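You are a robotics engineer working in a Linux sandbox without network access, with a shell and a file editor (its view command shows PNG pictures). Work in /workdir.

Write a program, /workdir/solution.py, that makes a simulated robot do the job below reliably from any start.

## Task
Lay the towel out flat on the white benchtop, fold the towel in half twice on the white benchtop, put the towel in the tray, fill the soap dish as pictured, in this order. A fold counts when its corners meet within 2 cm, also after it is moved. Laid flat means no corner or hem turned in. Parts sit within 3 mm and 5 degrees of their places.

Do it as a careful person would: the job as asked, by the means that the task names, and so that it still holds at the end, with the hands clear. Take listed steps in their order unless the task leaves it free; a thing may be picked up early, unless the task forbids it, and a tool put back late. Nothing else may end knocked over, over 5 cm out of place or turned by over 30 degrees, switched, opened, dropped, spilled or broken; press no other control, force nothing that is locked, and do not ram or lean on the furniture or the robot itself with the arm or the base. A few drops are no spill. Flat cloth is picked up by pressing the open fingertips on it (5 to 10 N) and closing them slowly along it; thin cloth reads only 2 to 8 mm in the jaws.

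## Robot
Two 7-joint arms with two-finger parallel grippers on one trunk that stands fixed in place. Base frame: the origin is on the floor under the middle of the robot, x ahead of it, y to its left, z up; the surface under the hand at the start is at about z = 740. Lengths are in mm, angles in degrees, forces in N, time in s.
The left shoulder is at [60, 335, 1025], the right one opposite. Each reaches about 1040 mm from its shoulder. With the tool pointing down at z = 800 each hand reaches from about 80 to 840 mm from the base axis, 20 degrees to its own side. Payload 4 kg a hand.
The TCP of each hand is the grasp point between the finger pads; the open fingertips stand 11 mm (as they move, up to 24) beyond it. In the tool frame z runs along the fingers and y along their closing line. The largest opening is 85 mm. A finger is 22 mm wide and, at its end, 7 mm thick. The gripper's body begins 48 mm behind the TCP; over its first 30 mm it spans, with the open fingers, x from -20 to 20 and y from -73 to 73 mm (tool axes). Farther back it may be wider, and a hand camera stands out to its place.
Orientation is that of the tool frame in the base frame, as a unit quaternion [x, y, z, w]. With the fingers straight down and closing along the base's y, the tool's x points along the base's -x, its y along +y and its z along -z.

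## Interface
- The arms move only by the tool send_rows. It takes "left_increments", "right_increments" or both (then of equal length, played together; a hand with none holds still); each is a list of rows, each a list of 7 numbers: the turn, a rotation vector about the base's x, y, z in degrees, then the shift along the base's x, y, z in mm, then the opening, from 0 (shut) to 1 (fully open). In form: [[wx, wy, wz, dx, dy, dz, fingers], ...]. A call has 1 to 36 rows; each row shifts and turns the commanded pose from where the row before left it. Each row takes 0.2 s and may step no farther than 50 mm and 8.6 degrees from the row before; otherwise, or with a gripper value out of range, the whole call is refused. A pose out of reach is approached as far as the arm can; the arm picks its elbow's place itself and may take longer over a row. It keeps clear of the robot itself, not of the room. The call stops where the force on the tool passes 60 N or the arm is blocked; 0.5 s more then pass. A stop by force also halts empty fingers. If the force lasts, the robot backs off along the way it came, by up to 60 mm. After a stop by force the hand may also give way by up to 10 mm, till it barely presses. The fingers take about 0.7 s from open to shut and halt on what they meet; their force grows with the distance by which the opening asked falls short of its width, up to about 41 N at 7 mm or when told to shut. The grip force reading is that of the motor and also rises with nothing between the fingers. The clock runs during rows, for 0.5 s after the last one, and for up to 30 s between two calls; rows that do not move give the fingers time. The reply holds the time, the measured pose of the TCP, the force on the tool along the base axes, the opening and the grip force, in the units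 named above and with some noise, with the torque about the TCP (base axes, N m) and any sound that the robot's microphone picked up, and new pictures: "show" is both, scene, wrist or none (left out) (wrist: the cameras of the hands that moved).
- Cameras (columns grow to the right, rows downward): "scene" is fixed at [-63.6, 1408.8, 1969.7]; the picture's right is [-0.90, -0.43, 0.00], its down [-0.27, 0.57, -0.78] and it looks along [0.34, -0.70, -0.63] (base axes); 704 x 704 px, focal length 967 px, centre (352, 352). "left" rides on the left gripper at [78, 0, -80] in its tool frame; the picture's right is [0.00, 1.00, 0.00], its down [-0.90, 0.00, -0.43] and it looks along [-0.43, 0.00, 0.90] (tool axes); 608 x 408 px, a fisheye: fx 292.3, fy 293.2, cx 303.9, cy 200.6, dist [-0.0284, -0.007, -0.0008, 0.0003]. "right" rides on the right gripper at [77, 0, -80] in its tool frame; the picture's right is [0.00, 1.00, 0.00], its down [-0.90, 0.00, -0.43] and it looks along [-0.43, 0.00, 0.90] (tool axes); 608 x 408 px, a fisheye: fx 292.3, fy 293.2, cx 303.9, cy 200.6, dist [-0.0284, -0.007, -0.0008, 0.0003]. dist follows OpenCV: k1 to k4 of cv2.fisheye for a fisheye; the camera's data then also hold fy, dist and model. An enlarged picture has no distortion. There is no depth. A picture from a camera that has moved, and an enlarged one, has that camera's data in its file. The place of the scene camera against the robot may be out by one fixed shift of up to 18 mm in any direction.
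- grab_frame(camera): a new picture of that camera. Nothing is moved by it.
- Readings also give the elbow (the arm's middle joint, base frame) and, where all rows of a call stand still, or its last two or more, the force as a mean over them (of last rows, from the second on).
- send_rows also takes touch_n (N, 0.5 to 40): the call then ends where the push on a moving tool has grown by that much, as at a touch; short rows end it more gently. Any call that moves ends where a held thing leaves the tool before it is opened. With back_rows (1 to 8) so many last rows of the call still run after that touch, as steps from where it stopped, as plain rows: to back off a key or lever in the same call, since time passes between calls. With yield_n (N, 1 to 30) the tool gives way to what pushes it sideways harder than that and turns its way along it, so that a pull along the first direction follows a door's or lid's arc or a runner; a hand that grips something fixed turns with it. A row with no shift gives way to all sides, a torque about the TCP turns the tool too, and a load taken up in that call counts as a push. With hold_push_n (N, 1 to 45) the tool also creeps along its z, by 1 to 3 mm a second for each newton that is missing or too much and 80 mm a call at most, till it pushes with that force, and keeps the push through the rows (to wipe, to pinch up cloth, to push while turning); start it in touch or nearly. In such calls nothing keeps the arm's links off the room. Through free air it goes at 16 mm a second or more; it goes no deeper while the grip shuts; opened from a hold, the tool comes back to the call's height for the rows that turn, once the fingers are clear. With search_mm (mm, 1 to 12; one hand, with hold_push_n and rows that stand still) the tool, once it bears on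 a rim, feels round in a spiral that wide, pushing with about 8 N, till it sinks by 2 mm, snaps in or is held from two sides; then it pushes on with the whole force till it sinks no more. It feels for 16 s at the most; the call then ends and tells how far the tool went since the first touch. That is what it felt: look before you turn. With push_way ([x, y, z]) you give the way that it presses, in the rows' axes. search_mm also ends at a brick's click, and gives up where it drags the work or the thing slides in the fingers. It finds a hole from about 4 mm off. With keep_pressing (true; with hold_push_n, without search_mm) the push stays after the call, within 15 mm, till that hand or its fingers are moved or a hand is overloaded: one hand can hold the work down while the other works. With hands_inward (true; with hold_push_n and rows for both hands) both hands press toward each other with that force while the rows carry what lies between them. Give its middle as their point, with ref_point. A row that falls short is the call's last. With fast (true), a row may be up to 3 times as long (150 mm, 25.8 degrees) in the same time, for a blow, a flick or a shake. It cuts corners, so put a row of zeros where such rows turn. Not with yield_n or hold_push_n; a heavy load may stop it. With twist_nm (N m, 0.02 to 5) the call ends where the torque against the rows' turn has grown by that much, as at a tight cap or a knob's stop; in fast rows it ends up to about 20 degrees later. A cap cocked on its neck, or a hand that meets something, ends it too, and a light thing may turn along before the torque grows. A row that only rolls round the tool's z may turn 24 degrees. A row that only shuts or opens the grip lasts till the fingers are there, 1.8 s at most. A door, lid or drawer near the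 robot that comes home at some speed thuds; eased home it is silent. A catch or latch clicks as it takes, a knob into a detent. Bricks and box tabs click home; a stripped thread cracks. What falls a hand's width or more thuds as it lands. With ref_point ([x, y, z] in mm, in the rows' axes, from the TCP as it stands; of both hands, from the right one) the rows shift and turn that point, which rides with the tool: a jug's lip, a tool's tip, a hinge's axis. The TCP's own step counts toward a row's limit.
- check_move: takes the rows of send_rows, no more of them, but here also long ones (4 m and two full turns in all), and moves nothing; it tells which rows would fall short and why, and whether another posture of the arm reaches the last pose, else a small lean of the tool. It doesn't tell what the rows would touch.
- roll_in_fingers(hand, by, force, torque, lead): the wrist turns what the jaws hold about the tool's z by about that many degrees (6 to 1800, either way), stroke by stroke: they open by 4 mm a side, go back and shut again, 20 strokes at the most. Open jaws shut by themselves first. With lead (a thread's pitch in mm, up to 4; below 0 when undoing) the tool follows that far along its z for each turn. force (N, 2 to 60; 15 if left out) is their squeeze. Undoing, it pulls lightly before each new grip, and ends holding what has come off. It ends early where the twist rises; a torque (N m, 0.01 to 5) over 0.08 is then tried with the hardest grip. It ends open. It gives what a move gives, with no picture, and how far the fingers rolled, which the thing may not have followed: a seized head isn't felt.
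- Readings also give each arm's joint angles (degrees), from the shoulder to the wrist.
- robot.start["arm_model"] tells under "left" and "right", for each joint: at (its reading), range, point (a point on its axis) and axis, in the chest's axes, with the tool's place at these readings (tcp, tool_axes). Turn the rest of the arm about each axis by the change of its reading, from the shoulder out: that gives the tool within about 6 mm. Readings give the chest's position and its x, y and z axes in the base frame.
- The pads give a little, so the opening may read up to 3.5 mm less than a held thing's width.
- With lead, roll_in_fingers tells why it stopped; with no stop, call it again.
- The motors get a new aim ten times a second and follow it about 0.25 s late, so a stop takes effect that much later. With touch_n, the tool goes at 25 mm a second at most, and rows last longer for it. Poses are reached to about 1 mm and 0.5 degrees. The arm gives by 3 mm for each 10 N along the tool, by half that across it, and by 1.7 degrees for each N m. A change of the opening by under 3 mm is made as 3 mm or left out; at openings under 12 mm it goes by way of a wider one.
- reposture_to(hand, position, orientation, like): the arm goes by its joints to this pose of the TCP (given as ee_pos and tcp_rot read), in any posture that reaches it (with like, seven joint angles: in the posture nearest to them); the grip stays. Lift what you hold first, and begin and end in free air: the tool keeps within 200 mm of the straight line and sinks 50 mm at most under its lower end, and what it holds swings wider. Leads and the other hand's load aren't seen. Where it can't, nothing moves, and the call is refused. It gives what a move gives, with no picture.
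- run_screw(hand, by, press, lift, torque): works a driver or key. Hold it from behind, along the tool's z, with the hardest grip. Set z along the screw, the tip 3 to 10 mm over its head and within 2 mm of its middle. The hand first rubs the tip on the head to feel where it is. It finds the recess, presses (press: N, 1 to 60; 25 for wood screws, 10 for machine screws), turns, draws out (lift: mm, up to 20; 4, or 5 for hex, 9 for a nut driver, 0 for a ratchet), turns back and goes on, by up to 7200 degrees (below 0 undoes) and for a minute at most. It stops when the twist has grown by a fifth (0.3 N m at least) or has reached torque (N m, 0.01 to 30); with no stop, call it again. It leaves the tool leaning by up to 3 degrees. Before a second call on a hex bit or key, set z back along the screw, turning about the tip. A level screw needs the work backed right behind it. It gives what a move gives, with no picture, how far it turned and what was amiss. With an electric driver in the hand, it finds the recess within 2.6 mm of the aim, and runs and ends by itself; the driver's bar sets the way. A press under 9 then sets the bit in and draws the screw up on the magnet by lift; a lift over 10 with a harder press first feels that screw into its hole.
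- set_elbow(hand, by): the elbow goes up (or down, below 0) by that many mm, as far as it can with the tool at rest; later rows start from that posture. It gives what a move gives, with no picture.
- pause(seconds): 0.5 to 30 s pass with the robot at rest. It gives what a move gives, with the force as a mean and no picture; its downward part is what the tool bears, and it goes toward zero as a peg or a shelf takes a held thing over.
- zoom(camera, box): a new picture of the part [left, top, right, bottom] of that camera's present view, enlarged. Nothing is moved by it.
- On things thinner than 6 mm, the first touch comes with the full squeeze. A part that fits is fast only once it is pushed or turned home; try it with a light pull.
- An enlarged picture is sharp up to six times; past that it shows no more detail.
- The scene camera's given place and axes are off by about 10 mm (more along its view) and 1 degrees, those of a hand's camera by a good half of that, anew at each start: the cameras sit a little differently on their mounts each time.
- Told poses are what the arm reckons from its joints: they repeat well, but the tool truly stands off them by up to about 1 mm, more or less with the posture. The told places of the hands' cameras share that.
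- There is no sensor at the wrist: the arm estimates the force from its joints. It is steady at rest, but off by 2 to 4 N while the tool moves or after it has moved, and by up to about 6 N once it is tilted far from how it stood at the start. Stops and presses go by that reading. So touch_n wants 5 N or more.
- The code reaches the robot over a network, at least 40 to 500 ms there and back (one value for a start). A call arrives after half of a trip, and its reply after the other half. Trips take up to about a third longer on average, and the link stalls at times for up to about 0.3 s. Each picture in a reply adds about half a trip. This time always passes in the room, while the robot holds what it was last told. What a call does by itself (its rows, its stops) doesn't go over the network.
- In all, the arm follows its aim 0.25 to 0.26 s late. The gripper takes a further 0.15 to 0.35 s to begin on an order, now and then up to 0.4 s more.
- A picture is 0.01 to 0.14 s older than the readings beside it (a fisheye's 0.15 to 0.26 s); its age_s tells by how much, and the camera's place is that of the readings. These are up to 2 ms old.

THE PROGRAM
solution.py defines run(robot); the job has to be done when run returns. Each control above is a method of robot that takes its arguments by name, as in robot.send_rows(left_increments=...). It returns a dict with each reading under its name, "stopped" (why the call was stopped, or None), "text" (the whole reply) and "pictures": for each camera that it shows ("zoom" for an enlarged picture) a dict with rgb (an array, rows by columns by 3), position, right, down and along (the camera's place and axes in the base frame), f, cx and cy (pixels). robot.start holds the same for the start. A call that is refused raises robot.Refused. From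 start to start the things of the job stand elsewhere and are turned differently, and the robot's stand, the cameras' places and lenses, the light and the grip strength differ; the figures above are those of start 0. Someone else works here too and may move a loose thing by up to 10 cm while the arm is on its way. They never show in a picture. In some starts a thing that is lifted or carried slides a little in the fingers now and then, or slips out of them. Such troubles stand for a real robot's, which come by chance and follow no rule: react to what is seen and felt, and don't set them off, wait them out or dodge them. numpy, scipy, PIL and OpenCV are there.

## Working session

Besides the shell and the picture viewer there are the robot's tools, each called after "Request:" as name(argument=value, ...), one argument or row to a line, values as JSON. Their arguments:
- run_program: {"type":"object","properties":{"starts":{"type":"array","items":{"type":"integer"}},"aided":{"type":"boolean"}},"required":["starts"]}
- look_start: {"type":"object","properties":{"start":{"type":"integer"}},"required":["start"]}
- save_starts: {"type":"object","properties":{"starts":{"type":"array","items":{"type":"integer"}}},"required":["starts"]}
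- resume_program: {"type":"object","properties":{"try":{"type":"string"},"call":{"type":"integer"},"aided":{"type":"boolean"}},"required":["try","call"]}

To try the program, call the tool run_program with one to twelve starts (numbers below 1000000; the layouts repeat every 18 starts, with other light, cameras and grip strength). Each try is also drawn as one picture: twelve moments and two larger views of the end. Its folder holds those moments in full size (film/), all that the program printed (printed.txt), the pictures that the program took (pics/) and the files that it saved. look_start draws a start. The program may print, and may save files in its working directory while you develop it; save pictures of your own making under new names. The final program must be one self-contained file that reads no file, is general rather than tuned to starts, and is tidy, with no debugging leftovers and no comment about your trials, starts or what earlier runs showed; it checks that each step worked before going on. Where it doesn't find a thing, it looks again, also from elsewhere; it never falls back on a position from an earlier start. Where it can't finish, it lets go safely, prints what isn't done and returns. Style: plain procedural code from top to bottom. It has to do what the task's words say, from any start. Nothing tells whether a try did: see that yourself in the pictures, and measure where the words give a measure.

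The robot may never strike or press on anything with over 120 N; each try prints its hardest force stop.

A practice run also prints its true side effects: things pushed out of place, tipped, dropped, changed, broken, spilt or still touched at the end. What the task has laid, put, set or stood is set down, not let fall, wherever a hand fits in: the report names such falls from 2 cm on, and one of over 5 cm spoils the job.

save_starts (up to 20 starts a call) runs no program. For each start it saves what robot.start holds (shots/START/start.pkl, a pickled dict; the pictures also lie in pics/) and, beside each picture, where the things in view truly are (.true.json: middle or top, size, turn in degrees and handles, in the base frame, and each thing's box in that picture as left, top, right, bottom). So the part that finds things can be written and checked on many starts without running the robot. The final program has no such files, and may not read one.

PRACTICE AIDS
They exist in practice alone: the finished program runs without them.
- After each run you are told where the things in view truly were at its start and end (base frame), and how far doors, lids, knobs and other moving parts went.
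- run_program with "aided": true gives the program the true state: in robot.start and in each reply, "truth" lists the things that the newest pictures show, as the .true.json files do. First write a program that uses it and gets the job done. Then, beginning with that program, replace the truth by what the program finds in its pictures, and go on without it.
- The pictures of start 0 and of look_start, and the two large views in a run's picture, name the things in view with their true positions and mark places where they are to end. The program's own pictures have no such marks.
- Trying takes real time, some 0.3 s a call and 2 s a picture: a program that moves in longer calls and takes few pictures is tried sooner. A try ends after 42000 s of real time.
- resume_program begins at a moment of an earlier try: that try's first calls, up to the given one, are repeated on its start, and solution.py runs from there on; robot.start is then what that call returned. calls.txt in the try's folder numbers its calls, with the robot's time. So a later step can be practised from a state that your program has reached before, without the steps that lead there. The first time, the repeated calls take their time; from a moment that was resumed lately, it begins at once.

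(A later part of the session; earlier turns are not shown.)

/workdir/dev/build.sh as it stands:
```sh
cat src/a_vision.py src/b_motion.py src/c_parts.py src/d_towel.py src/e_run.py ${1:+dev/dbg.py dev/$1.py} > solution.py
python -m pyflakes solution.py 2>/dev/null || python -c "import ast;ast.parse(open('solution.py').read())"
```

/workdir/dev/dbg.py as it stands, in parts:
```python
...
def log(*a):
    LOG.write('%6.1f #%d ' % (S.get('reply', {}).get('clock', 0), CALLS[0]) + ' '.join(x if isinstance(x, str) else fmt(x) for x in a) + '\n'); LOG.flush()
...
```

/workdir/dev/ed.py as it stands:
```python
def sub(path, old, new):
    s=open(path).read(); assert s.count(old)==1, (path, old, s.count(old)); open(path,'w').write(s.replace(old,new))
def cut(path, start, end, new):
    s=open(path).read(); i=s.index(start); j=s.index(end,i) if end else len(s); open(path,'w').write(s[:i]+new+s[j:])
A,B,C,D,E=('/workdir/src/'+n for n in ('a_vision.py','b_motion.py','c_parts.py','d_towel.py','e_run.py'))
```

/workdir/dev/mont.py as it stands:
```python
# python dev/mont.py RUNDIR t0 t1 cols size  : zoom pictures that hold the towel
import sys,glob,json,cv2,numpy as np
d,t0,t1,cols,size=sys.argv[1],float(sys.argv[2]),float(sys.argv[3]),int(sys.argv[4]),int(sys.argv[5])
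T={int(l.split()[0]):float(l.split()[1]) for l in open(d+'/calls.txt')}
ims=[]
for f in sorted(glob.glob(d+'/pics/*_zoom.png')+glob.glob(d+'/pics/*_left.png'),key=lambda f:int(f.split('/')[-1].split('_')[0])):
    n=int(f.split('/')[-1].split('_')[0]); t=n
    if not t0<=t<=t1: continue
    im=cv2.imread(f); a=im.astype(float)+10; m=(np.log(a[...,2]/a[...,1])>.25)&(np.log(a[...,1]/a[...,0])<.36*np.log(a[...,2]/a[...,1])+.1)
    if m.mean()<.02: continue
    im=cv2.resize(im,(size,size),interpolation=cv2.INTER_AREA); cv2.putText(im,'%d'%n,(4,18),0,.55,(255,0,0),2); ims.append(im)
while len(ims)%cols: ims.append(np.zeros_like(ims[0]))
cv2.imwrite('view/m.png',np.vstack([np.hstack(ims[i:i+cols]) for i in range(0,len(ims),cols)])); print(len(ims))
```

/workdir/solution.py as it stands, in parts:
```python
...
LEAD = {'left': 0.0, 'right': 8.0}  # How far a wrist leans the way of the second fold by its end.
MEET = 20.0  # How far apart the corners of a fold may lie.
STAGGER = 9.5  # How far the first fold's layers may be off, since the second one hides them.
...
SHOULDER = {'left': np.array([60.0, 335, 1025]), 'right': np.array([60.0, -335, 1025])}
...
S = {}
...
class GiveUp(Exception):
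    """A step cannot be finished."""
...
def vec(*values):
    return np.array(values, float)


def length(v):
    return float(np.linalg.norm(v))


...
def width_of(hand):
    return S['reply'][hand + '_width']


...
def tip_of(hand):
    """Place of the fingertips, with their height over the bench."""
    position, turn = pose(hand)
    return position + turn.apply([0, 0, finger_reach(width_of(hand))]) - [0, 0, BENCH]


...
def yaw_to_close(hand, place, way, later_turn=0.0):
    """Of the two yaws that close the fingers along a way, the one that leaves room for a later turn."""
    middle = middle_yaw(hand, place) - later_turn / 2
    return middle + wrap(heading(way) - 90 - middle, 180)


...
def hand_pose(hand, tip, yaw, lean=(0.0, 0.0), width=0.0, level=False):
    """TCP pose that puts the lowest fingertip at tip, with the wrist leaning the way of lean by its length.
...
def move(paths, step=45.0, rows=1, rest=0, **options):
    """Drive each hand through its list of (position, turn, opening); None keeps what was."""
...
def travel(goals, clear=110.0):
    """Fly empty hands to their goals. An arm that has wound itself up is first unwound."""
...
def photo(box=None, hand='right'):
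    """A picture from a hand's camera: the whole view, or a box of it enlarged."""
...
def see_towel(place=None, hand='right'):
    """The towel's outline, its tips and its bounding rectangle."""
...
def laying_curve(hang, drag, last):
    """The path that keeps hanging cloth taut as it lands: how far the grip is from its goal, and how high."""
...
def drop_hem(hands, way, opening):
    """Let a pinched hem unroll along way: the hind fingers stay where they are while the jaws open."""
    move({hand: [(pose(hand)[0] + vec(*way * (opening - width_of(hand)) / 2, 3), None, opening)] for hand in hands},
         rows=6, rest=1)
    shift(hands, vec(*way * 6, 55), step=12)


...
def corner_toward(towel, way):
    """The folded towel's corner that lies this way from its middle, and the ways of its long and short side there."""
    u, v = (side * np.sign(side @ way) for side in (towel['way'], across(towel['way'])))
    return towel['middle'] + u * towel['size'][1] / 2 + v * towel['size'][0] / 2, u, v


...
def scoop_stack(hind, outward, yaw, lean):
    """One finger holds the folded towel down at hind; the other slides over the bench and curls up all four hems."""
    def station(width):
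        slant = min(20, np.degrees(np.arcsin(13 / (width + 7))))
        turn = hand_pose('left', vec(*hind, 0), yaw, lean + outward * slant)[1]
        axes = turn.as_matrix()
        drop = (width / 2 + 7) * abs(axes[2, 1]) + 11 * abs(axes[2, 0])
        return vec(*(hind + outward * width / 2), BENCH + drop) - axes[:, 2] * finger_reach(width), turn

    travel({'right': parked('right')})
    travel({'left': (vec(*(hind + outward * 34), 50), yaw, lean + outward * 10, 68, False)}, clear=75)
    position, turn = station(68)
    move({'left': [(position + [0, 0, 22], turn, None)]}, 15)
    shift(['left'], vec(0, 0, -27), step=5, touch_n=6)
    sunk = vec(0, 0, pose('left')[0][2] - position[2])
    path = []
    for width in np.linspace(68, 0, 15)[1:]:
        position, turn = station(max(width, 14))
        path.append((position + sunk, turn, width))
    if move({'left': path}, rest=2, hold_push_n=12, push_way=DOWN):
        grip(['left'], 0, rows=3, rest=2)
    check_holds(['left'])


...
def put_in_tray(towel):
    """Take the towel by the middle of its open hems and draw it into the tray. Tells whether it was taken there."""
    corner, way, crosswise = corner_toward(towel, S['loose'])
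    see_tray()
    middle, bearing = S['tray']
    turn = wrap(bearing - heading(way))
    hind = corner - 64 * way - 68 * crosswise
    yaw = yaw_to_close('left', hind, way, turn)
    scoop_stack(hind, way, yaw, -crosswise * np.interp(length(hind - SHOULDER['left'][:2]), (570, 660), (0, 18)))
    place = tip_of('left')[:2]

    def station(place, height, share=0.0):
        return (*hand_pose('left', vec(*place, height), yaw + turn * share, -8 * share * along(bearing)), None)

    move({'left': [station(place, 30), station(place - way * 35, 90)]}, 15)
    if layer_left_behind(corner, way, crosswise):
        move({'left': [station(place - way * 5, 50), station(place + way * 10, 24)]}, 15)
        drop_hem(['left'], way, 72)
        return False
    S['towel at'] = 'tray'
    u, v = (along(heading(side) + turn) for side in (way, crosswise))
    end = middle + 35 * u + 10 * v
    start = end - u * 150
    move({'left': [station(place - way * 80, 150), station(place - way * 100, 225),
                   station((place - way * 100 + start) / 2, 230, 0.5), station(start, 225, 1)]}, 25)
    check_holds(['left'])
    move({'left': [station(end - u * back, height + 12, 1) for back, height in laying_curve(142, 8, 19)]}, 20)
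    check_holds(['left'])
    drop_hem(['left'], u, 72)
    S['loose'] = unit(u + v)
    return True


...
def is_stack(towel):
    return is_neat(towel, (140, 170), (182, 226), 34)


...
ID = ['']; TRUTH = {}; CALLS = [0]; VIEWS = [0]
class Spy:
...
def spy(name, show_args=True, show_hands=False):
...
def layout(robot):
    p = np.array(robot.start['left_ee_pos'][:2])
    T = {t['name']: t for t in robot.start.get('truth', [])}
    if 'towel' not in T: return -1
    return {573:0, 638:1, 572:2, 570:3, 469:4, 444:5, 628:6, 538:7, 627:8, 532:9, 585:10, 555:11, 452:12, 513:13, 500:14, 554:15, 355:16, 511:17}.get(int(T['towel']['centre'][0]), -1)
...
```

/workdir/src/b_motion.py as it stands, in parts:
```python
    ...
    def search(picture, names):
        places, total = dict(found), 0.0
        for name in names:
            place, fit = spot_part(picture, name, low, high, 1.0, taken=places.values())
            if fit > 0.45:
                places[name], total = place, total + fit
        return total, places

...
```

View /workdir/view/m.png

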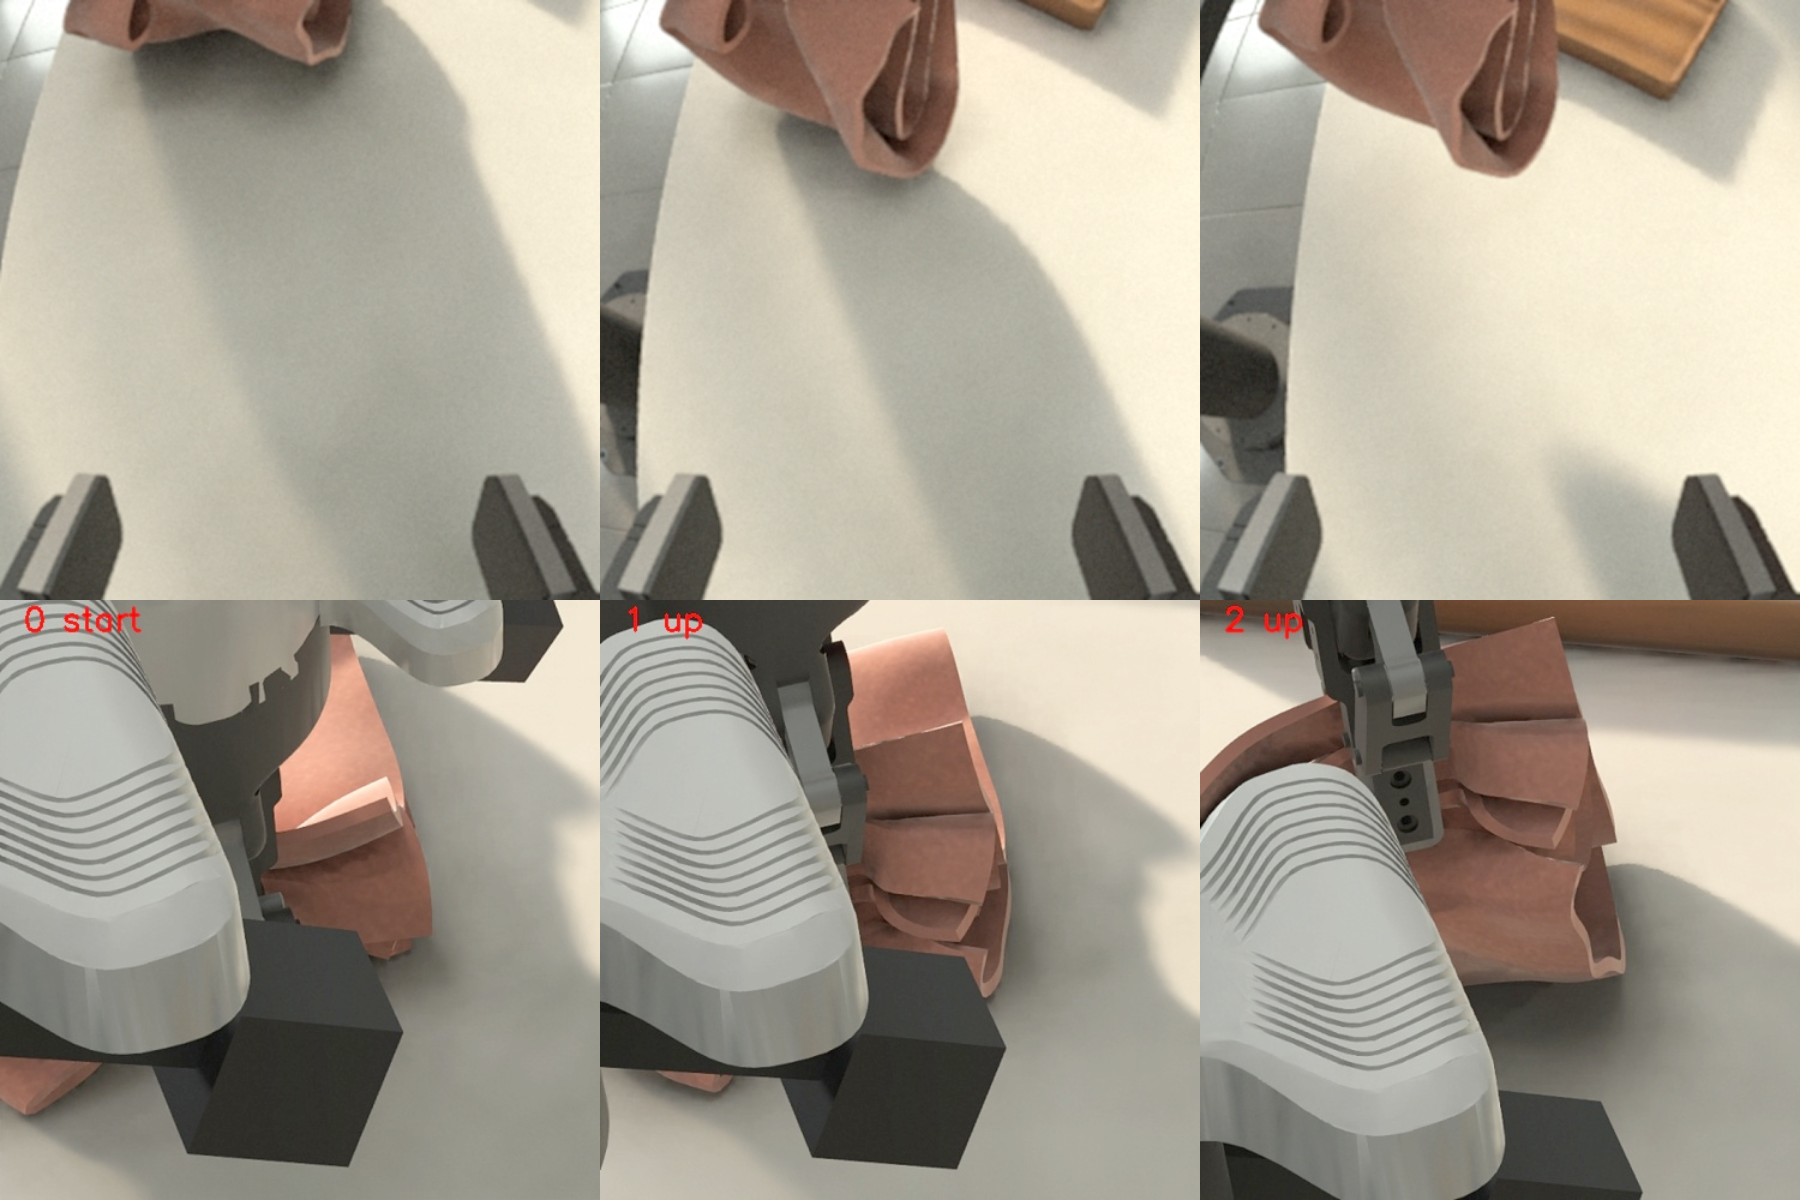

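```bash
cd /workdir; python - <<'EOF'
import glob,re,numpy as np
for f in sorted(glob.glob('runs/04[6-9]*/log.txt')+glob.glob('runs/05[01]*/log.txt')):
    L=open(f).read().split('\n')
    for i,l in enumerate(L):
        if ' scoop_stack ' in l and '->' in l and 'SNAP' in L[i+1]:
            w0=float(re.search(r'w([\d.]+)',l.split('->')[1]).group(1))
            m=re.search(r'up (\(\(.*?\)\)) [\d.]+ L(\(.*?\)) w([\d.]+)',L[i+1]); c=np.array(eval(m.group(1))); tip=np.array(eval(m.group(2)))
            o=np.argsort(c[:,2]); 
            pre=[x for x in L[:i] if ' VIEW ' in x][-1]; p=np.array(eval(re.search(r'true (\(\(.*?\)\))',pre).group(1))); po=np.argsort(p[:,2])
            post=[x for x in L[i:] if ' VIEW ' in x][0]; q=np.array(eval(re.search(r'true (\(\(.*?\)\))',post).group(1)))
            sp=lambda q:max(np.linalg.norm(a[:2]-b[:2]) for a in q for b in q)
            print(f[5:16], 'w %.1f %.1f'%(w0,float(m.group(3))), 'z',(c[po,2]-740-tip[2]).round(), 'dy',(c[po,1]-tip[1]).round(), 'pre y',(p[po,1]-p[:,1].min()).round(), 'spread %.0f -> %.0f'%(sp(p),sp(q)), L[i+2].split('->')[-1][:8])
EOF
```

```text
046_start18 w 13.2 12.4 z [ 7. 23. 29. 52.] dy [-40. -27. -32.  17.] pre y [10.  7.  0. 14.] spread 14 -> 11  False 
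046_start19 w 14.1 12.3 z [-8. 13. 18. 41.] dy [-35. -35. -29.  27.] pre y [9 2 0 6] spread 11 -> 16  False 
046_start20 w 13.6 12.0 z [ 2. 12. 22. 50.] dy [-23. -39. -27.  25.] pre y [14  9  0  9] spread 14 -> 18  False 
046_start21 w 15.1 13.7 z [ 3. 18. 23. 32.] dy [-42. -26. -30. -18.] pre y [18  9  0  5] spread 19 -> 16  False 
046_start23 w 16.8 14.4 z [11. 21. 25. 31.] dy [-44. -24. -27. -25.] pre y [7 7 2 0] spread 10 -> 14  False 
046_start24 w 14.8 13.7 z [14. 21. 25. 55.] dy [-35. -25. -27.  22.] pre y [3. 5. 0. 2.] spread 9 -> 10  False 
046_start27 w 12.4 10.8 z [-7. 12. 25. 50.] dy [-42. -37. -33.  24.] pre y [12. 10.  0.  9.] spread 12 -> 26  False 
046_start29 w 14.8 13.3 z [11. 21. 27. 55.] dy [-35. -34. -32.  17.] pre y [6. 5. 0. 8.] spread 9 -> 11  False 
046_start33 w 15.6 13.9 z [-22.   5.  21.  51.] dy [-35. -35. -31.  18.] pre y [ 8. 12.  0. 13.] spread 13 -> 15  False 
046_start35 w 16.5 14.5 z [ 9. 16. 23. 47.] dy [-36. -34. -33.  20.] pre y [ 3  3  0 11] spread 11 -> 18  False 
046_start35 w 18.2 13.2 z [ 8. 13. 23. 50.] dy [-34. -36. -34.  21.] pre y [12  9  0 15] spread 18 -> 21  False 
049_start18 w 12.8 12.0 z [-2. 20. 29. 52.] dy [-40. -24. -17.  24.] pre y [2. 5. 0. 8.] spread 9 -> 18  False 
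049_start21 w 12.7 12.5 z [ 4. 21. 22. 47.] dy [-40. -26. -28.  15.] pre y [ 2  7  0 16] spread 18 -> 15  False 
049_start22 w 14.5 13.3 z [17. 23. 30. 57.] dy [-30. -32. -32.  18.] pre y [6. 7. 0. 9.] spread 11 -> 12  False 
049_start25 w 15.6 12.7 z [11. 14. 20. 51.] dy [-15. -25. -24.  30.] pre y [16. 10.  0. 13.] spread 19 -> 15  False 
049_start26 w 13.3 11.3 z [ 6. 21. 24. 51.] dy [-36. -18. -20.  36.] pre y [10.  8.  0. 14.] spread 17 -> 18  False 
049_start26 w 14.5 12.8 z [12. 24. 24. 50.] dy [-39. -22. -28.  22.] pre y [11.  8.  0. 14.] spread 15 -> 18  False 
049_start28 w 16.8 13.6 z [15. 20. 20. 42.] dy [-39. -34. -29.  37.] pre y [ 4.  8.  0. 10.] spread 24 -> 30  True 
049_start28 w 14.7 13.6 z [-2. 13. 20. 40.] dy [-45. -32. -23.  29.] pre y [ 6.  5.  0. 14.] spread 30 -> 34  True 
049_start28 w 14.7 13.6 z [ 3. 14. 16. 43.] dy [-41. -21. -15.  35.] pre y [10.  4.  0. 18.] spread 34 -> 36  True 
049_start28 w 15.6 14.0 z [ 8. 16. 16. 46.] dy [-38. -17. -12.  35.] pre y [ 9.  2.  0. 17.] spread 36 -> 39  False 
049_start30 w 13.7 12.4 z [ 6. 15. 25. 52.] dy [-28. -23. -15.  31.] pre y [6 5 0 6] spread 10 -> 14  False 
049_start30 w 12.8 12.4 z [ 6. 16. 57. 53.] dy [-36. -38.  -8.  20.] pre y [ 4  5  0 10] spread 15 -> 23  False 
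049_start31 w 13.6 11.9 z [ 4. 26. 44. 55.] dy [-42. -26. -23.  19.] pre y [12 10  0 14] spread 15 -> 15  False 
049_start32 w 13.7 13.3 z [ 8. 25. 27. 54.] dy [-42. -27. -30.  22.] pre y [ 7.  9.  0. 10.] spread 14 -> 13  False 
049_start33 w 16.0 13.9 z [11. 17. 22. 53.] dy [-35. -16. -22.  29.] pre y [10.  8.  0. 15.] spread 17 -> 19  False 
049_start34 w 14.1 12.8 z [13. 16. 27. 58.] dy [-40. -15. -23.  38.] pre y [ 0. 10.  0.  3.] spread 20 -> 25  False 
049_start35 w 17.2 14.9 z [ 6. 16. 21. 53.] dy [-38. -35. -34.   3.] pre y [11  8  0 12] spread 19 -> 13  False 
050_start19 w 14.8 13.1 z [ 0.  8. 21. 35.] dy [-44. -22. -26. -13.] pre y [3 3 0 6] spread 7 -> 8  False 
050_start20 w 14.4 13.2 z [ 5. 23. 26. 52.] dy [-41. -19. -23.  44.] pre y [ 4  4  0 10] spread 10 -> 13  False 
050_start24 w 15.1 13.7 z [ 6. 20. 26. 48.] dy [-44. -24. -32. -16.] pre y [5. 5. 0. 4.] spread 9 -> 18  False 
050_start24 w 16.6 14.4 z [10. 24. 29. 37.] dy [-41. -25. -29. -17.] pre y [13.  8.  0.  4.] spread 13 -> 13  False 
050_start28 w 17.2 14.0 z [ 7. 22. 37. 49.] dy [-32. -30. -21.  31.] pre y [ 1.  6.  0. 10.] spread 11 -> 13  False 
050_start29 w 14.4 13.7 z [ 4. 22. 28. 53.] dy [-39. -20. -17.  11.] pre y [0. 2. 0. 5.] spread 6 -> 13  False 
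050_start30 w 17.2 16.4 z [11. 32. 36. 46.] dy [-37. -14. -24.  31.] pre y [11 14  0 16] spread 16 -> 19  False 
050_start30 w 14.5 13.2 z [-4. 10. 30. 50.] dy [-30. -31. -22.  33.] pre y [ 5  8  0 12] spread 15 -> 17  False 
050_start31 w 14.0 11.5 z [12. 23. 26. 53.] dy [-32. -22. -27.  28.] pre y [11  8  0 11] spread 12 -> 13  False 
050_start33 w 17.3 14.3 z [ 6. 23. 34. 42.] dy [-37. -20. -22. -16.] pre y [13. 11.  0.  2.] spread 13 -> 13  False 
050_start34 w 12.8 12.1 z [ 0. 20. 34. 52.] dy [-28. -29. -27.  21.] pre y [ 5. 10.  0. 12.] spread 13 -> 15  False 
050_start34 w 14.1 12.8 z [17. 23. 23. 53.] dy [-33. -25. -30.  15.] pre y [10.  8.  0.  8.] spread 11 -> 9  False 
050_start35 w 16.5 13.9 z [14. 24. 39. 57.] dy [-38. -26. -32.  15.] pre y [13 12  0  9] spread 14 -> 14  False 
051_start23 w 17.2 14.4 z [ 9. 27. 38. 47.] dy [-36. -28. -20.  38.] pre y [ 6.  9.  0. 14.] spread 14 -> 16  False 
```

```bash
cd /workdir; python dev/mont.py runs/052_start40 100 900 10 190; cp view/m.png view/m2.png; python dev/mont.py runs/052_start45 100 800 10 190
```

```text
90
80
```

View /workdir/view/m2.png

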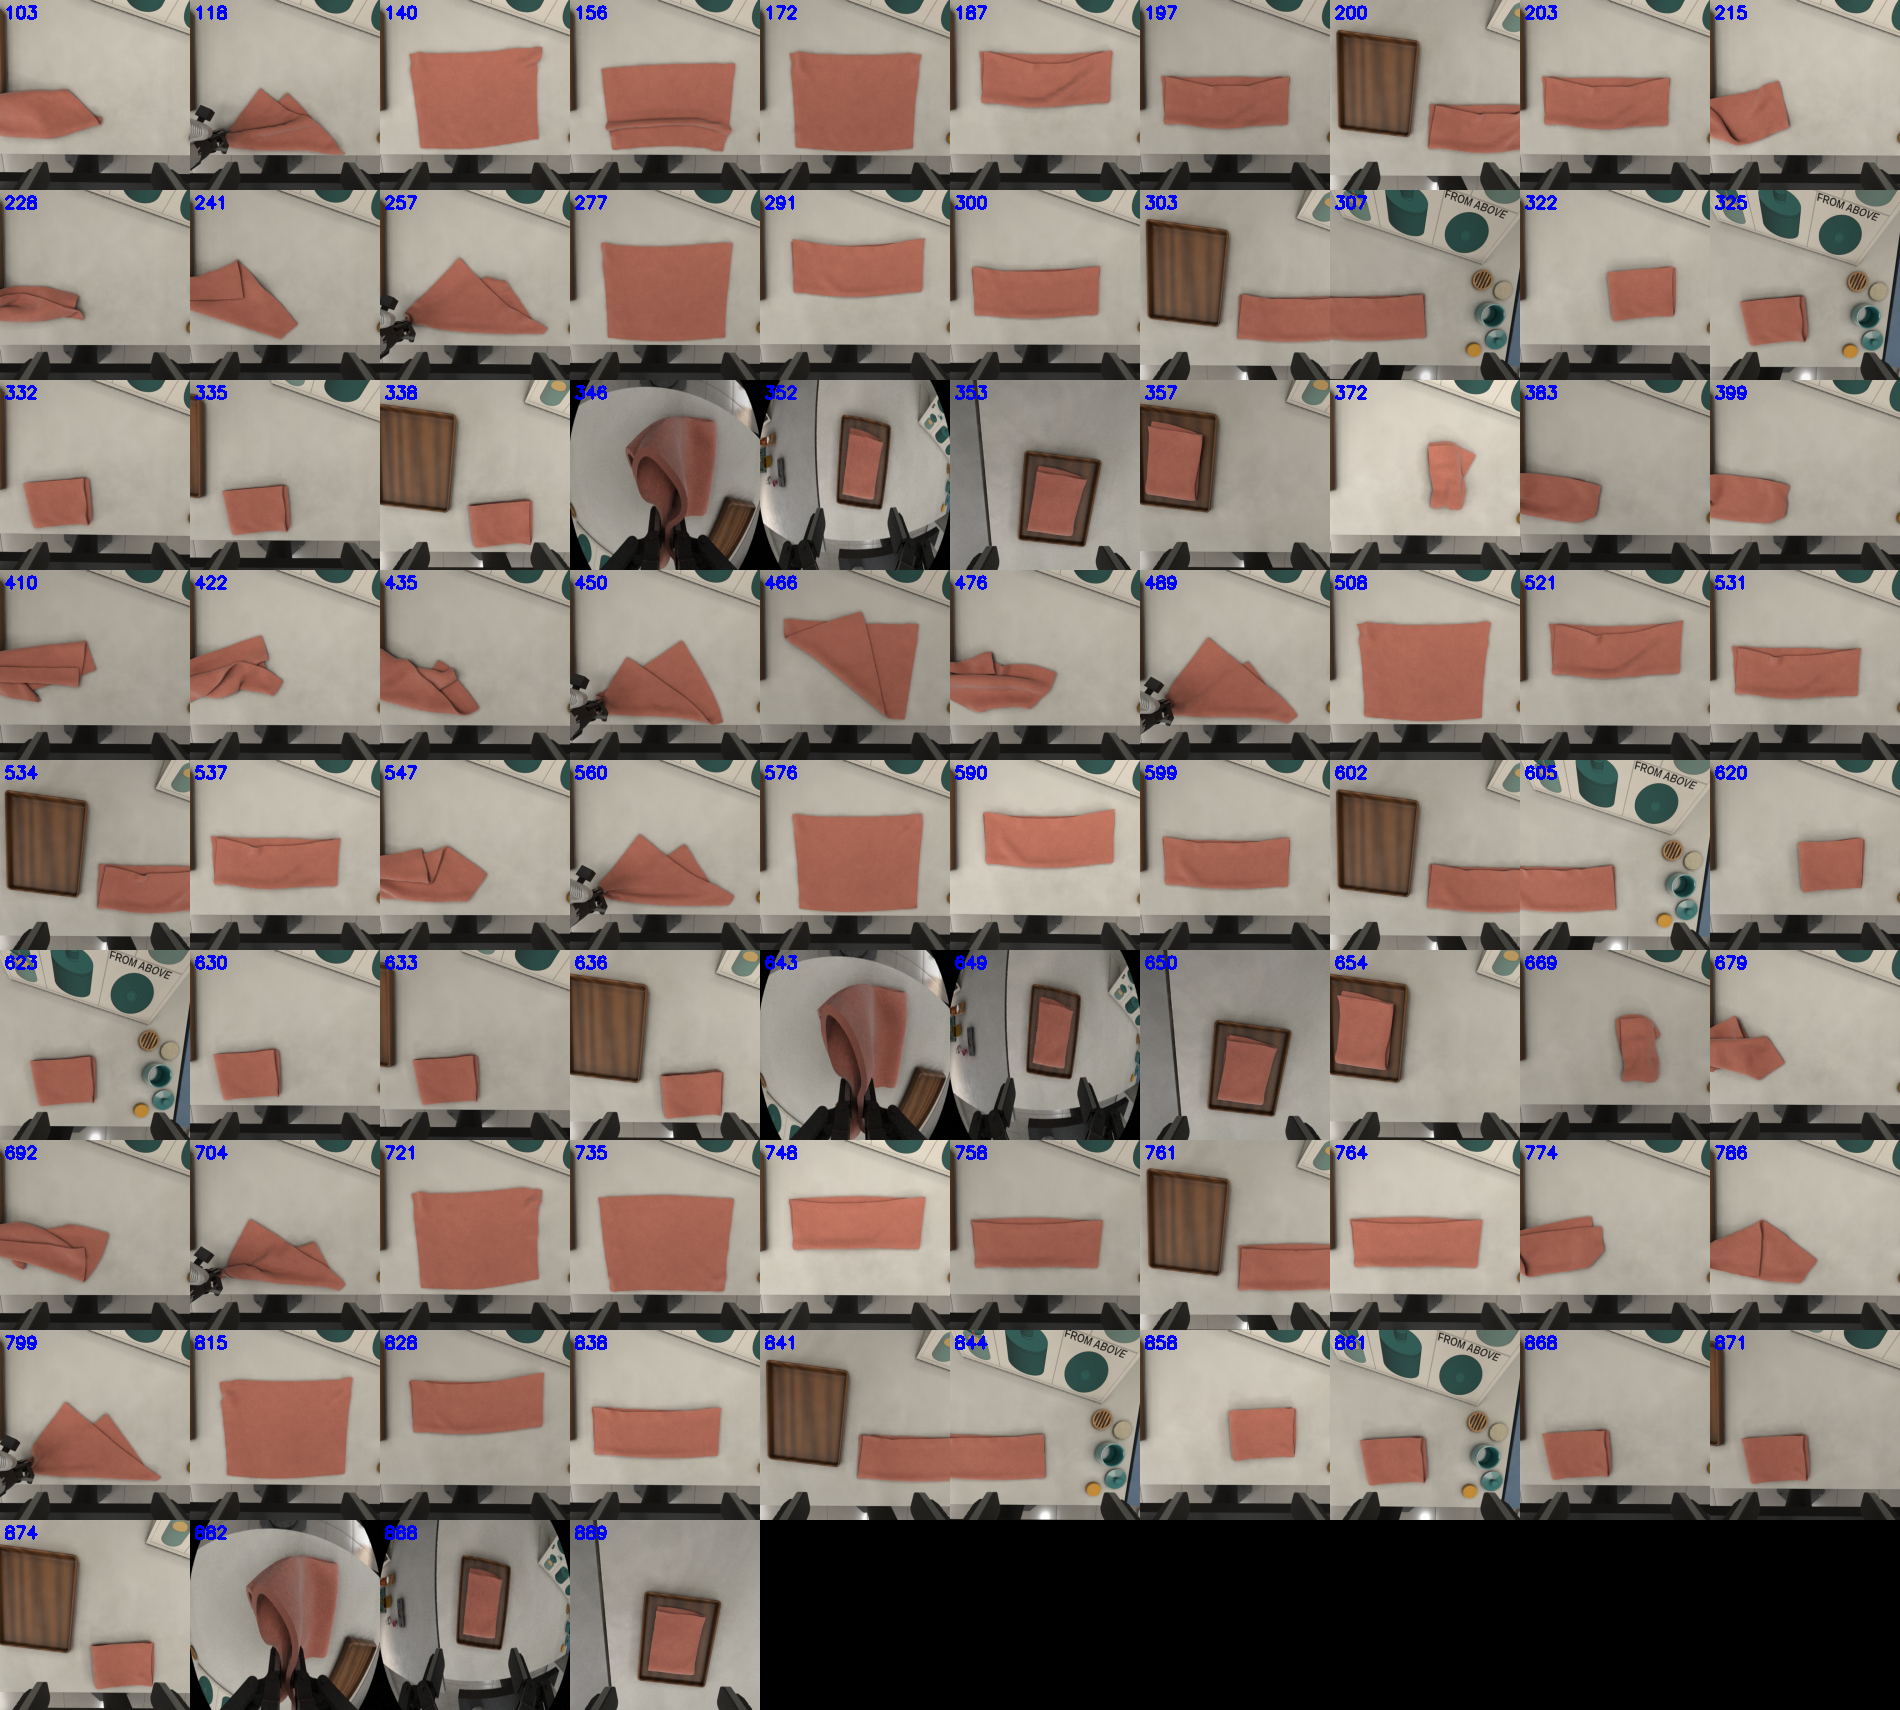

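```bash
cd /workdir; cat > /tmp/e3.py <<'EOF'
exec(open('dev/ed.py').read())
sub(A, "MEET = 20.0 ", "SCOOP = 64.0  # How far inside its open hems the twice folded towel is taken.\nMEET = 20.0 ")
sub(D, """    travel({'left': (vec(*(hind + outward * 34), 50), yaw, lean + outward * 10, 68, False)}, clear=75)
    position, turn = station(68)
""", """    wide = SCOOP + 4
    travel({'left': (vec(*(hind + outward * wide / 2), 50), yaw, lean + outward * 10, wide, False)}, clear=75)
    position, turn = station(wide)
""")
sub(D, "np.linspace(68, 0, 15)[1:]", "np.linspace(wide, 0, 16)[1:]")
sub(D, "hind = corner - 64 * way - 68 * crosswise", "hind = corner - SCOOP * way - 68 * crosswise")
sub(D, "drop_hem(['left'], way, 72)", "drop_hem(['left'], way, SCOOP + 8)")
sub(D, "drop_hem(['left'], u, 72)", "drop_hem(['left'], u, SCOOP + 8)")
sub(D, "end = middle + 35 * u + 10 * v", "end = middle + (99 - SCOOP) * u + 10 * v")
sub(D, "laying_curve(142, 8, 19)", "laying_curve(206 - SCOOP, 8, 19)")
EOF
python /tmp/e3.py; cat > dev/y3.py <<'EOF'
for n in ['fold_lengthwise', 'fold_across', 'slide_towel', 'fetch_towel']: spy(n, 2)
_un, _cm, _lp = untangle, corners_meet, loading_place
def untangle(*a):
    if S['reply']['clock'] > 480: raise GiveUp('time')
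    _un(*a)
def corners_meet(*a): return True
def ends_meet(t): return True
def loading_place(): return _lp() - (0, 50)
def fit_part(n): pass
def put_dish_back(): pass
def true_now(tag):
    pic = photo(None, 'left'); T = TRUTH['towel']
    log('EXP', tag, SCOOP, T['own_corners'], tip_of('left'), width_of('left')); return pic
def put_in_tray(towel):
    global SCOOP
    k = int(ID[0][1:]); depths = [[76, 70, 76, 64], [70, 76, 64, 76], [76, 64, 70, 76]][k % 3] + [48]
    for i, SCOOP in enumerate(depths):
        if i: towel = see_towel(corner_toward(towel, S['loose'])[0])
        log('EXP before', SCOOP, TRUTH['towel']['own_corners'], towel['size'])
        if not is_stack(towel) and i < 4: continue
        corner, way, crosswise = corner_toward(towel, S['loose'])
        hind = corner - SCOOP * way - 68 * crosswise
        yaw = yaw_to_close('left', hind, way, 90 * (1 if k % 2 else -1))
        scoop_stack(hind, way, yaw, -crosswise * np.interp(length(hind - SHOULDER['left'][:2]), (570, 660), (0, 18)))
        log('EXP scooped', SCOOP, width_of('left'))
        place = tip_of('left')[:2]
        def station(place, height, share=0.0): return (*hand_pose('left', vec(*place, height), yaw, -8 * share * way), None)
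        move({'left': [station(place, 30), station(place - way * 35, 90)]}, 15); true_now('up1')
        move({'left': [station(place - way * 80, 150)]}, 25); pic = true_now('up2')
        pickle.dump(dict(pic=pic, corner=corner, way=way, crosswise=crosswise, depth=SCOOP, truth=TRUTH['towel'], tip=tip_of('left')), open('lift%d.pkl' % i, 'wb'))
        end = hind + 20 * vec(0, 0) if i < 4 else hind
        end = end + (loading_place() - towel['middle'])
        move({'left': [station(place - way * 100, 225), station(place - way * 100 + (30, 0), 230, .5), station(end - way * 150, 225, 1)]}, 25); true_now('up3')
        move({'left': [station(end - way * back, height + 6, 1) for back, height in laying_curve(206 - SCOOP, 8, 19)]}, 20)
        log('EXP laid', SCOOP, width_of('left'))
        drop_hem(['left'], way, SCOOP + 8)
    see_towel(corner_toward(towel, S['loose'])[0]); log('EXP before', 0, TRUTH['towel']['own_corners'], towel['size'])
    raise GiveUp('done')
real_run = run
def run(robot):
    ID[0] = 's%d' % layout(robot)
    try: real_run(Spy(robot))
    except Exception: log(traceback.format_exc()); raise
EOF
sh dev/build.sh y3; python -c "import ast;ast.parse(open('/workdir/solution.py').read())"
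```

```text
(no output)
```

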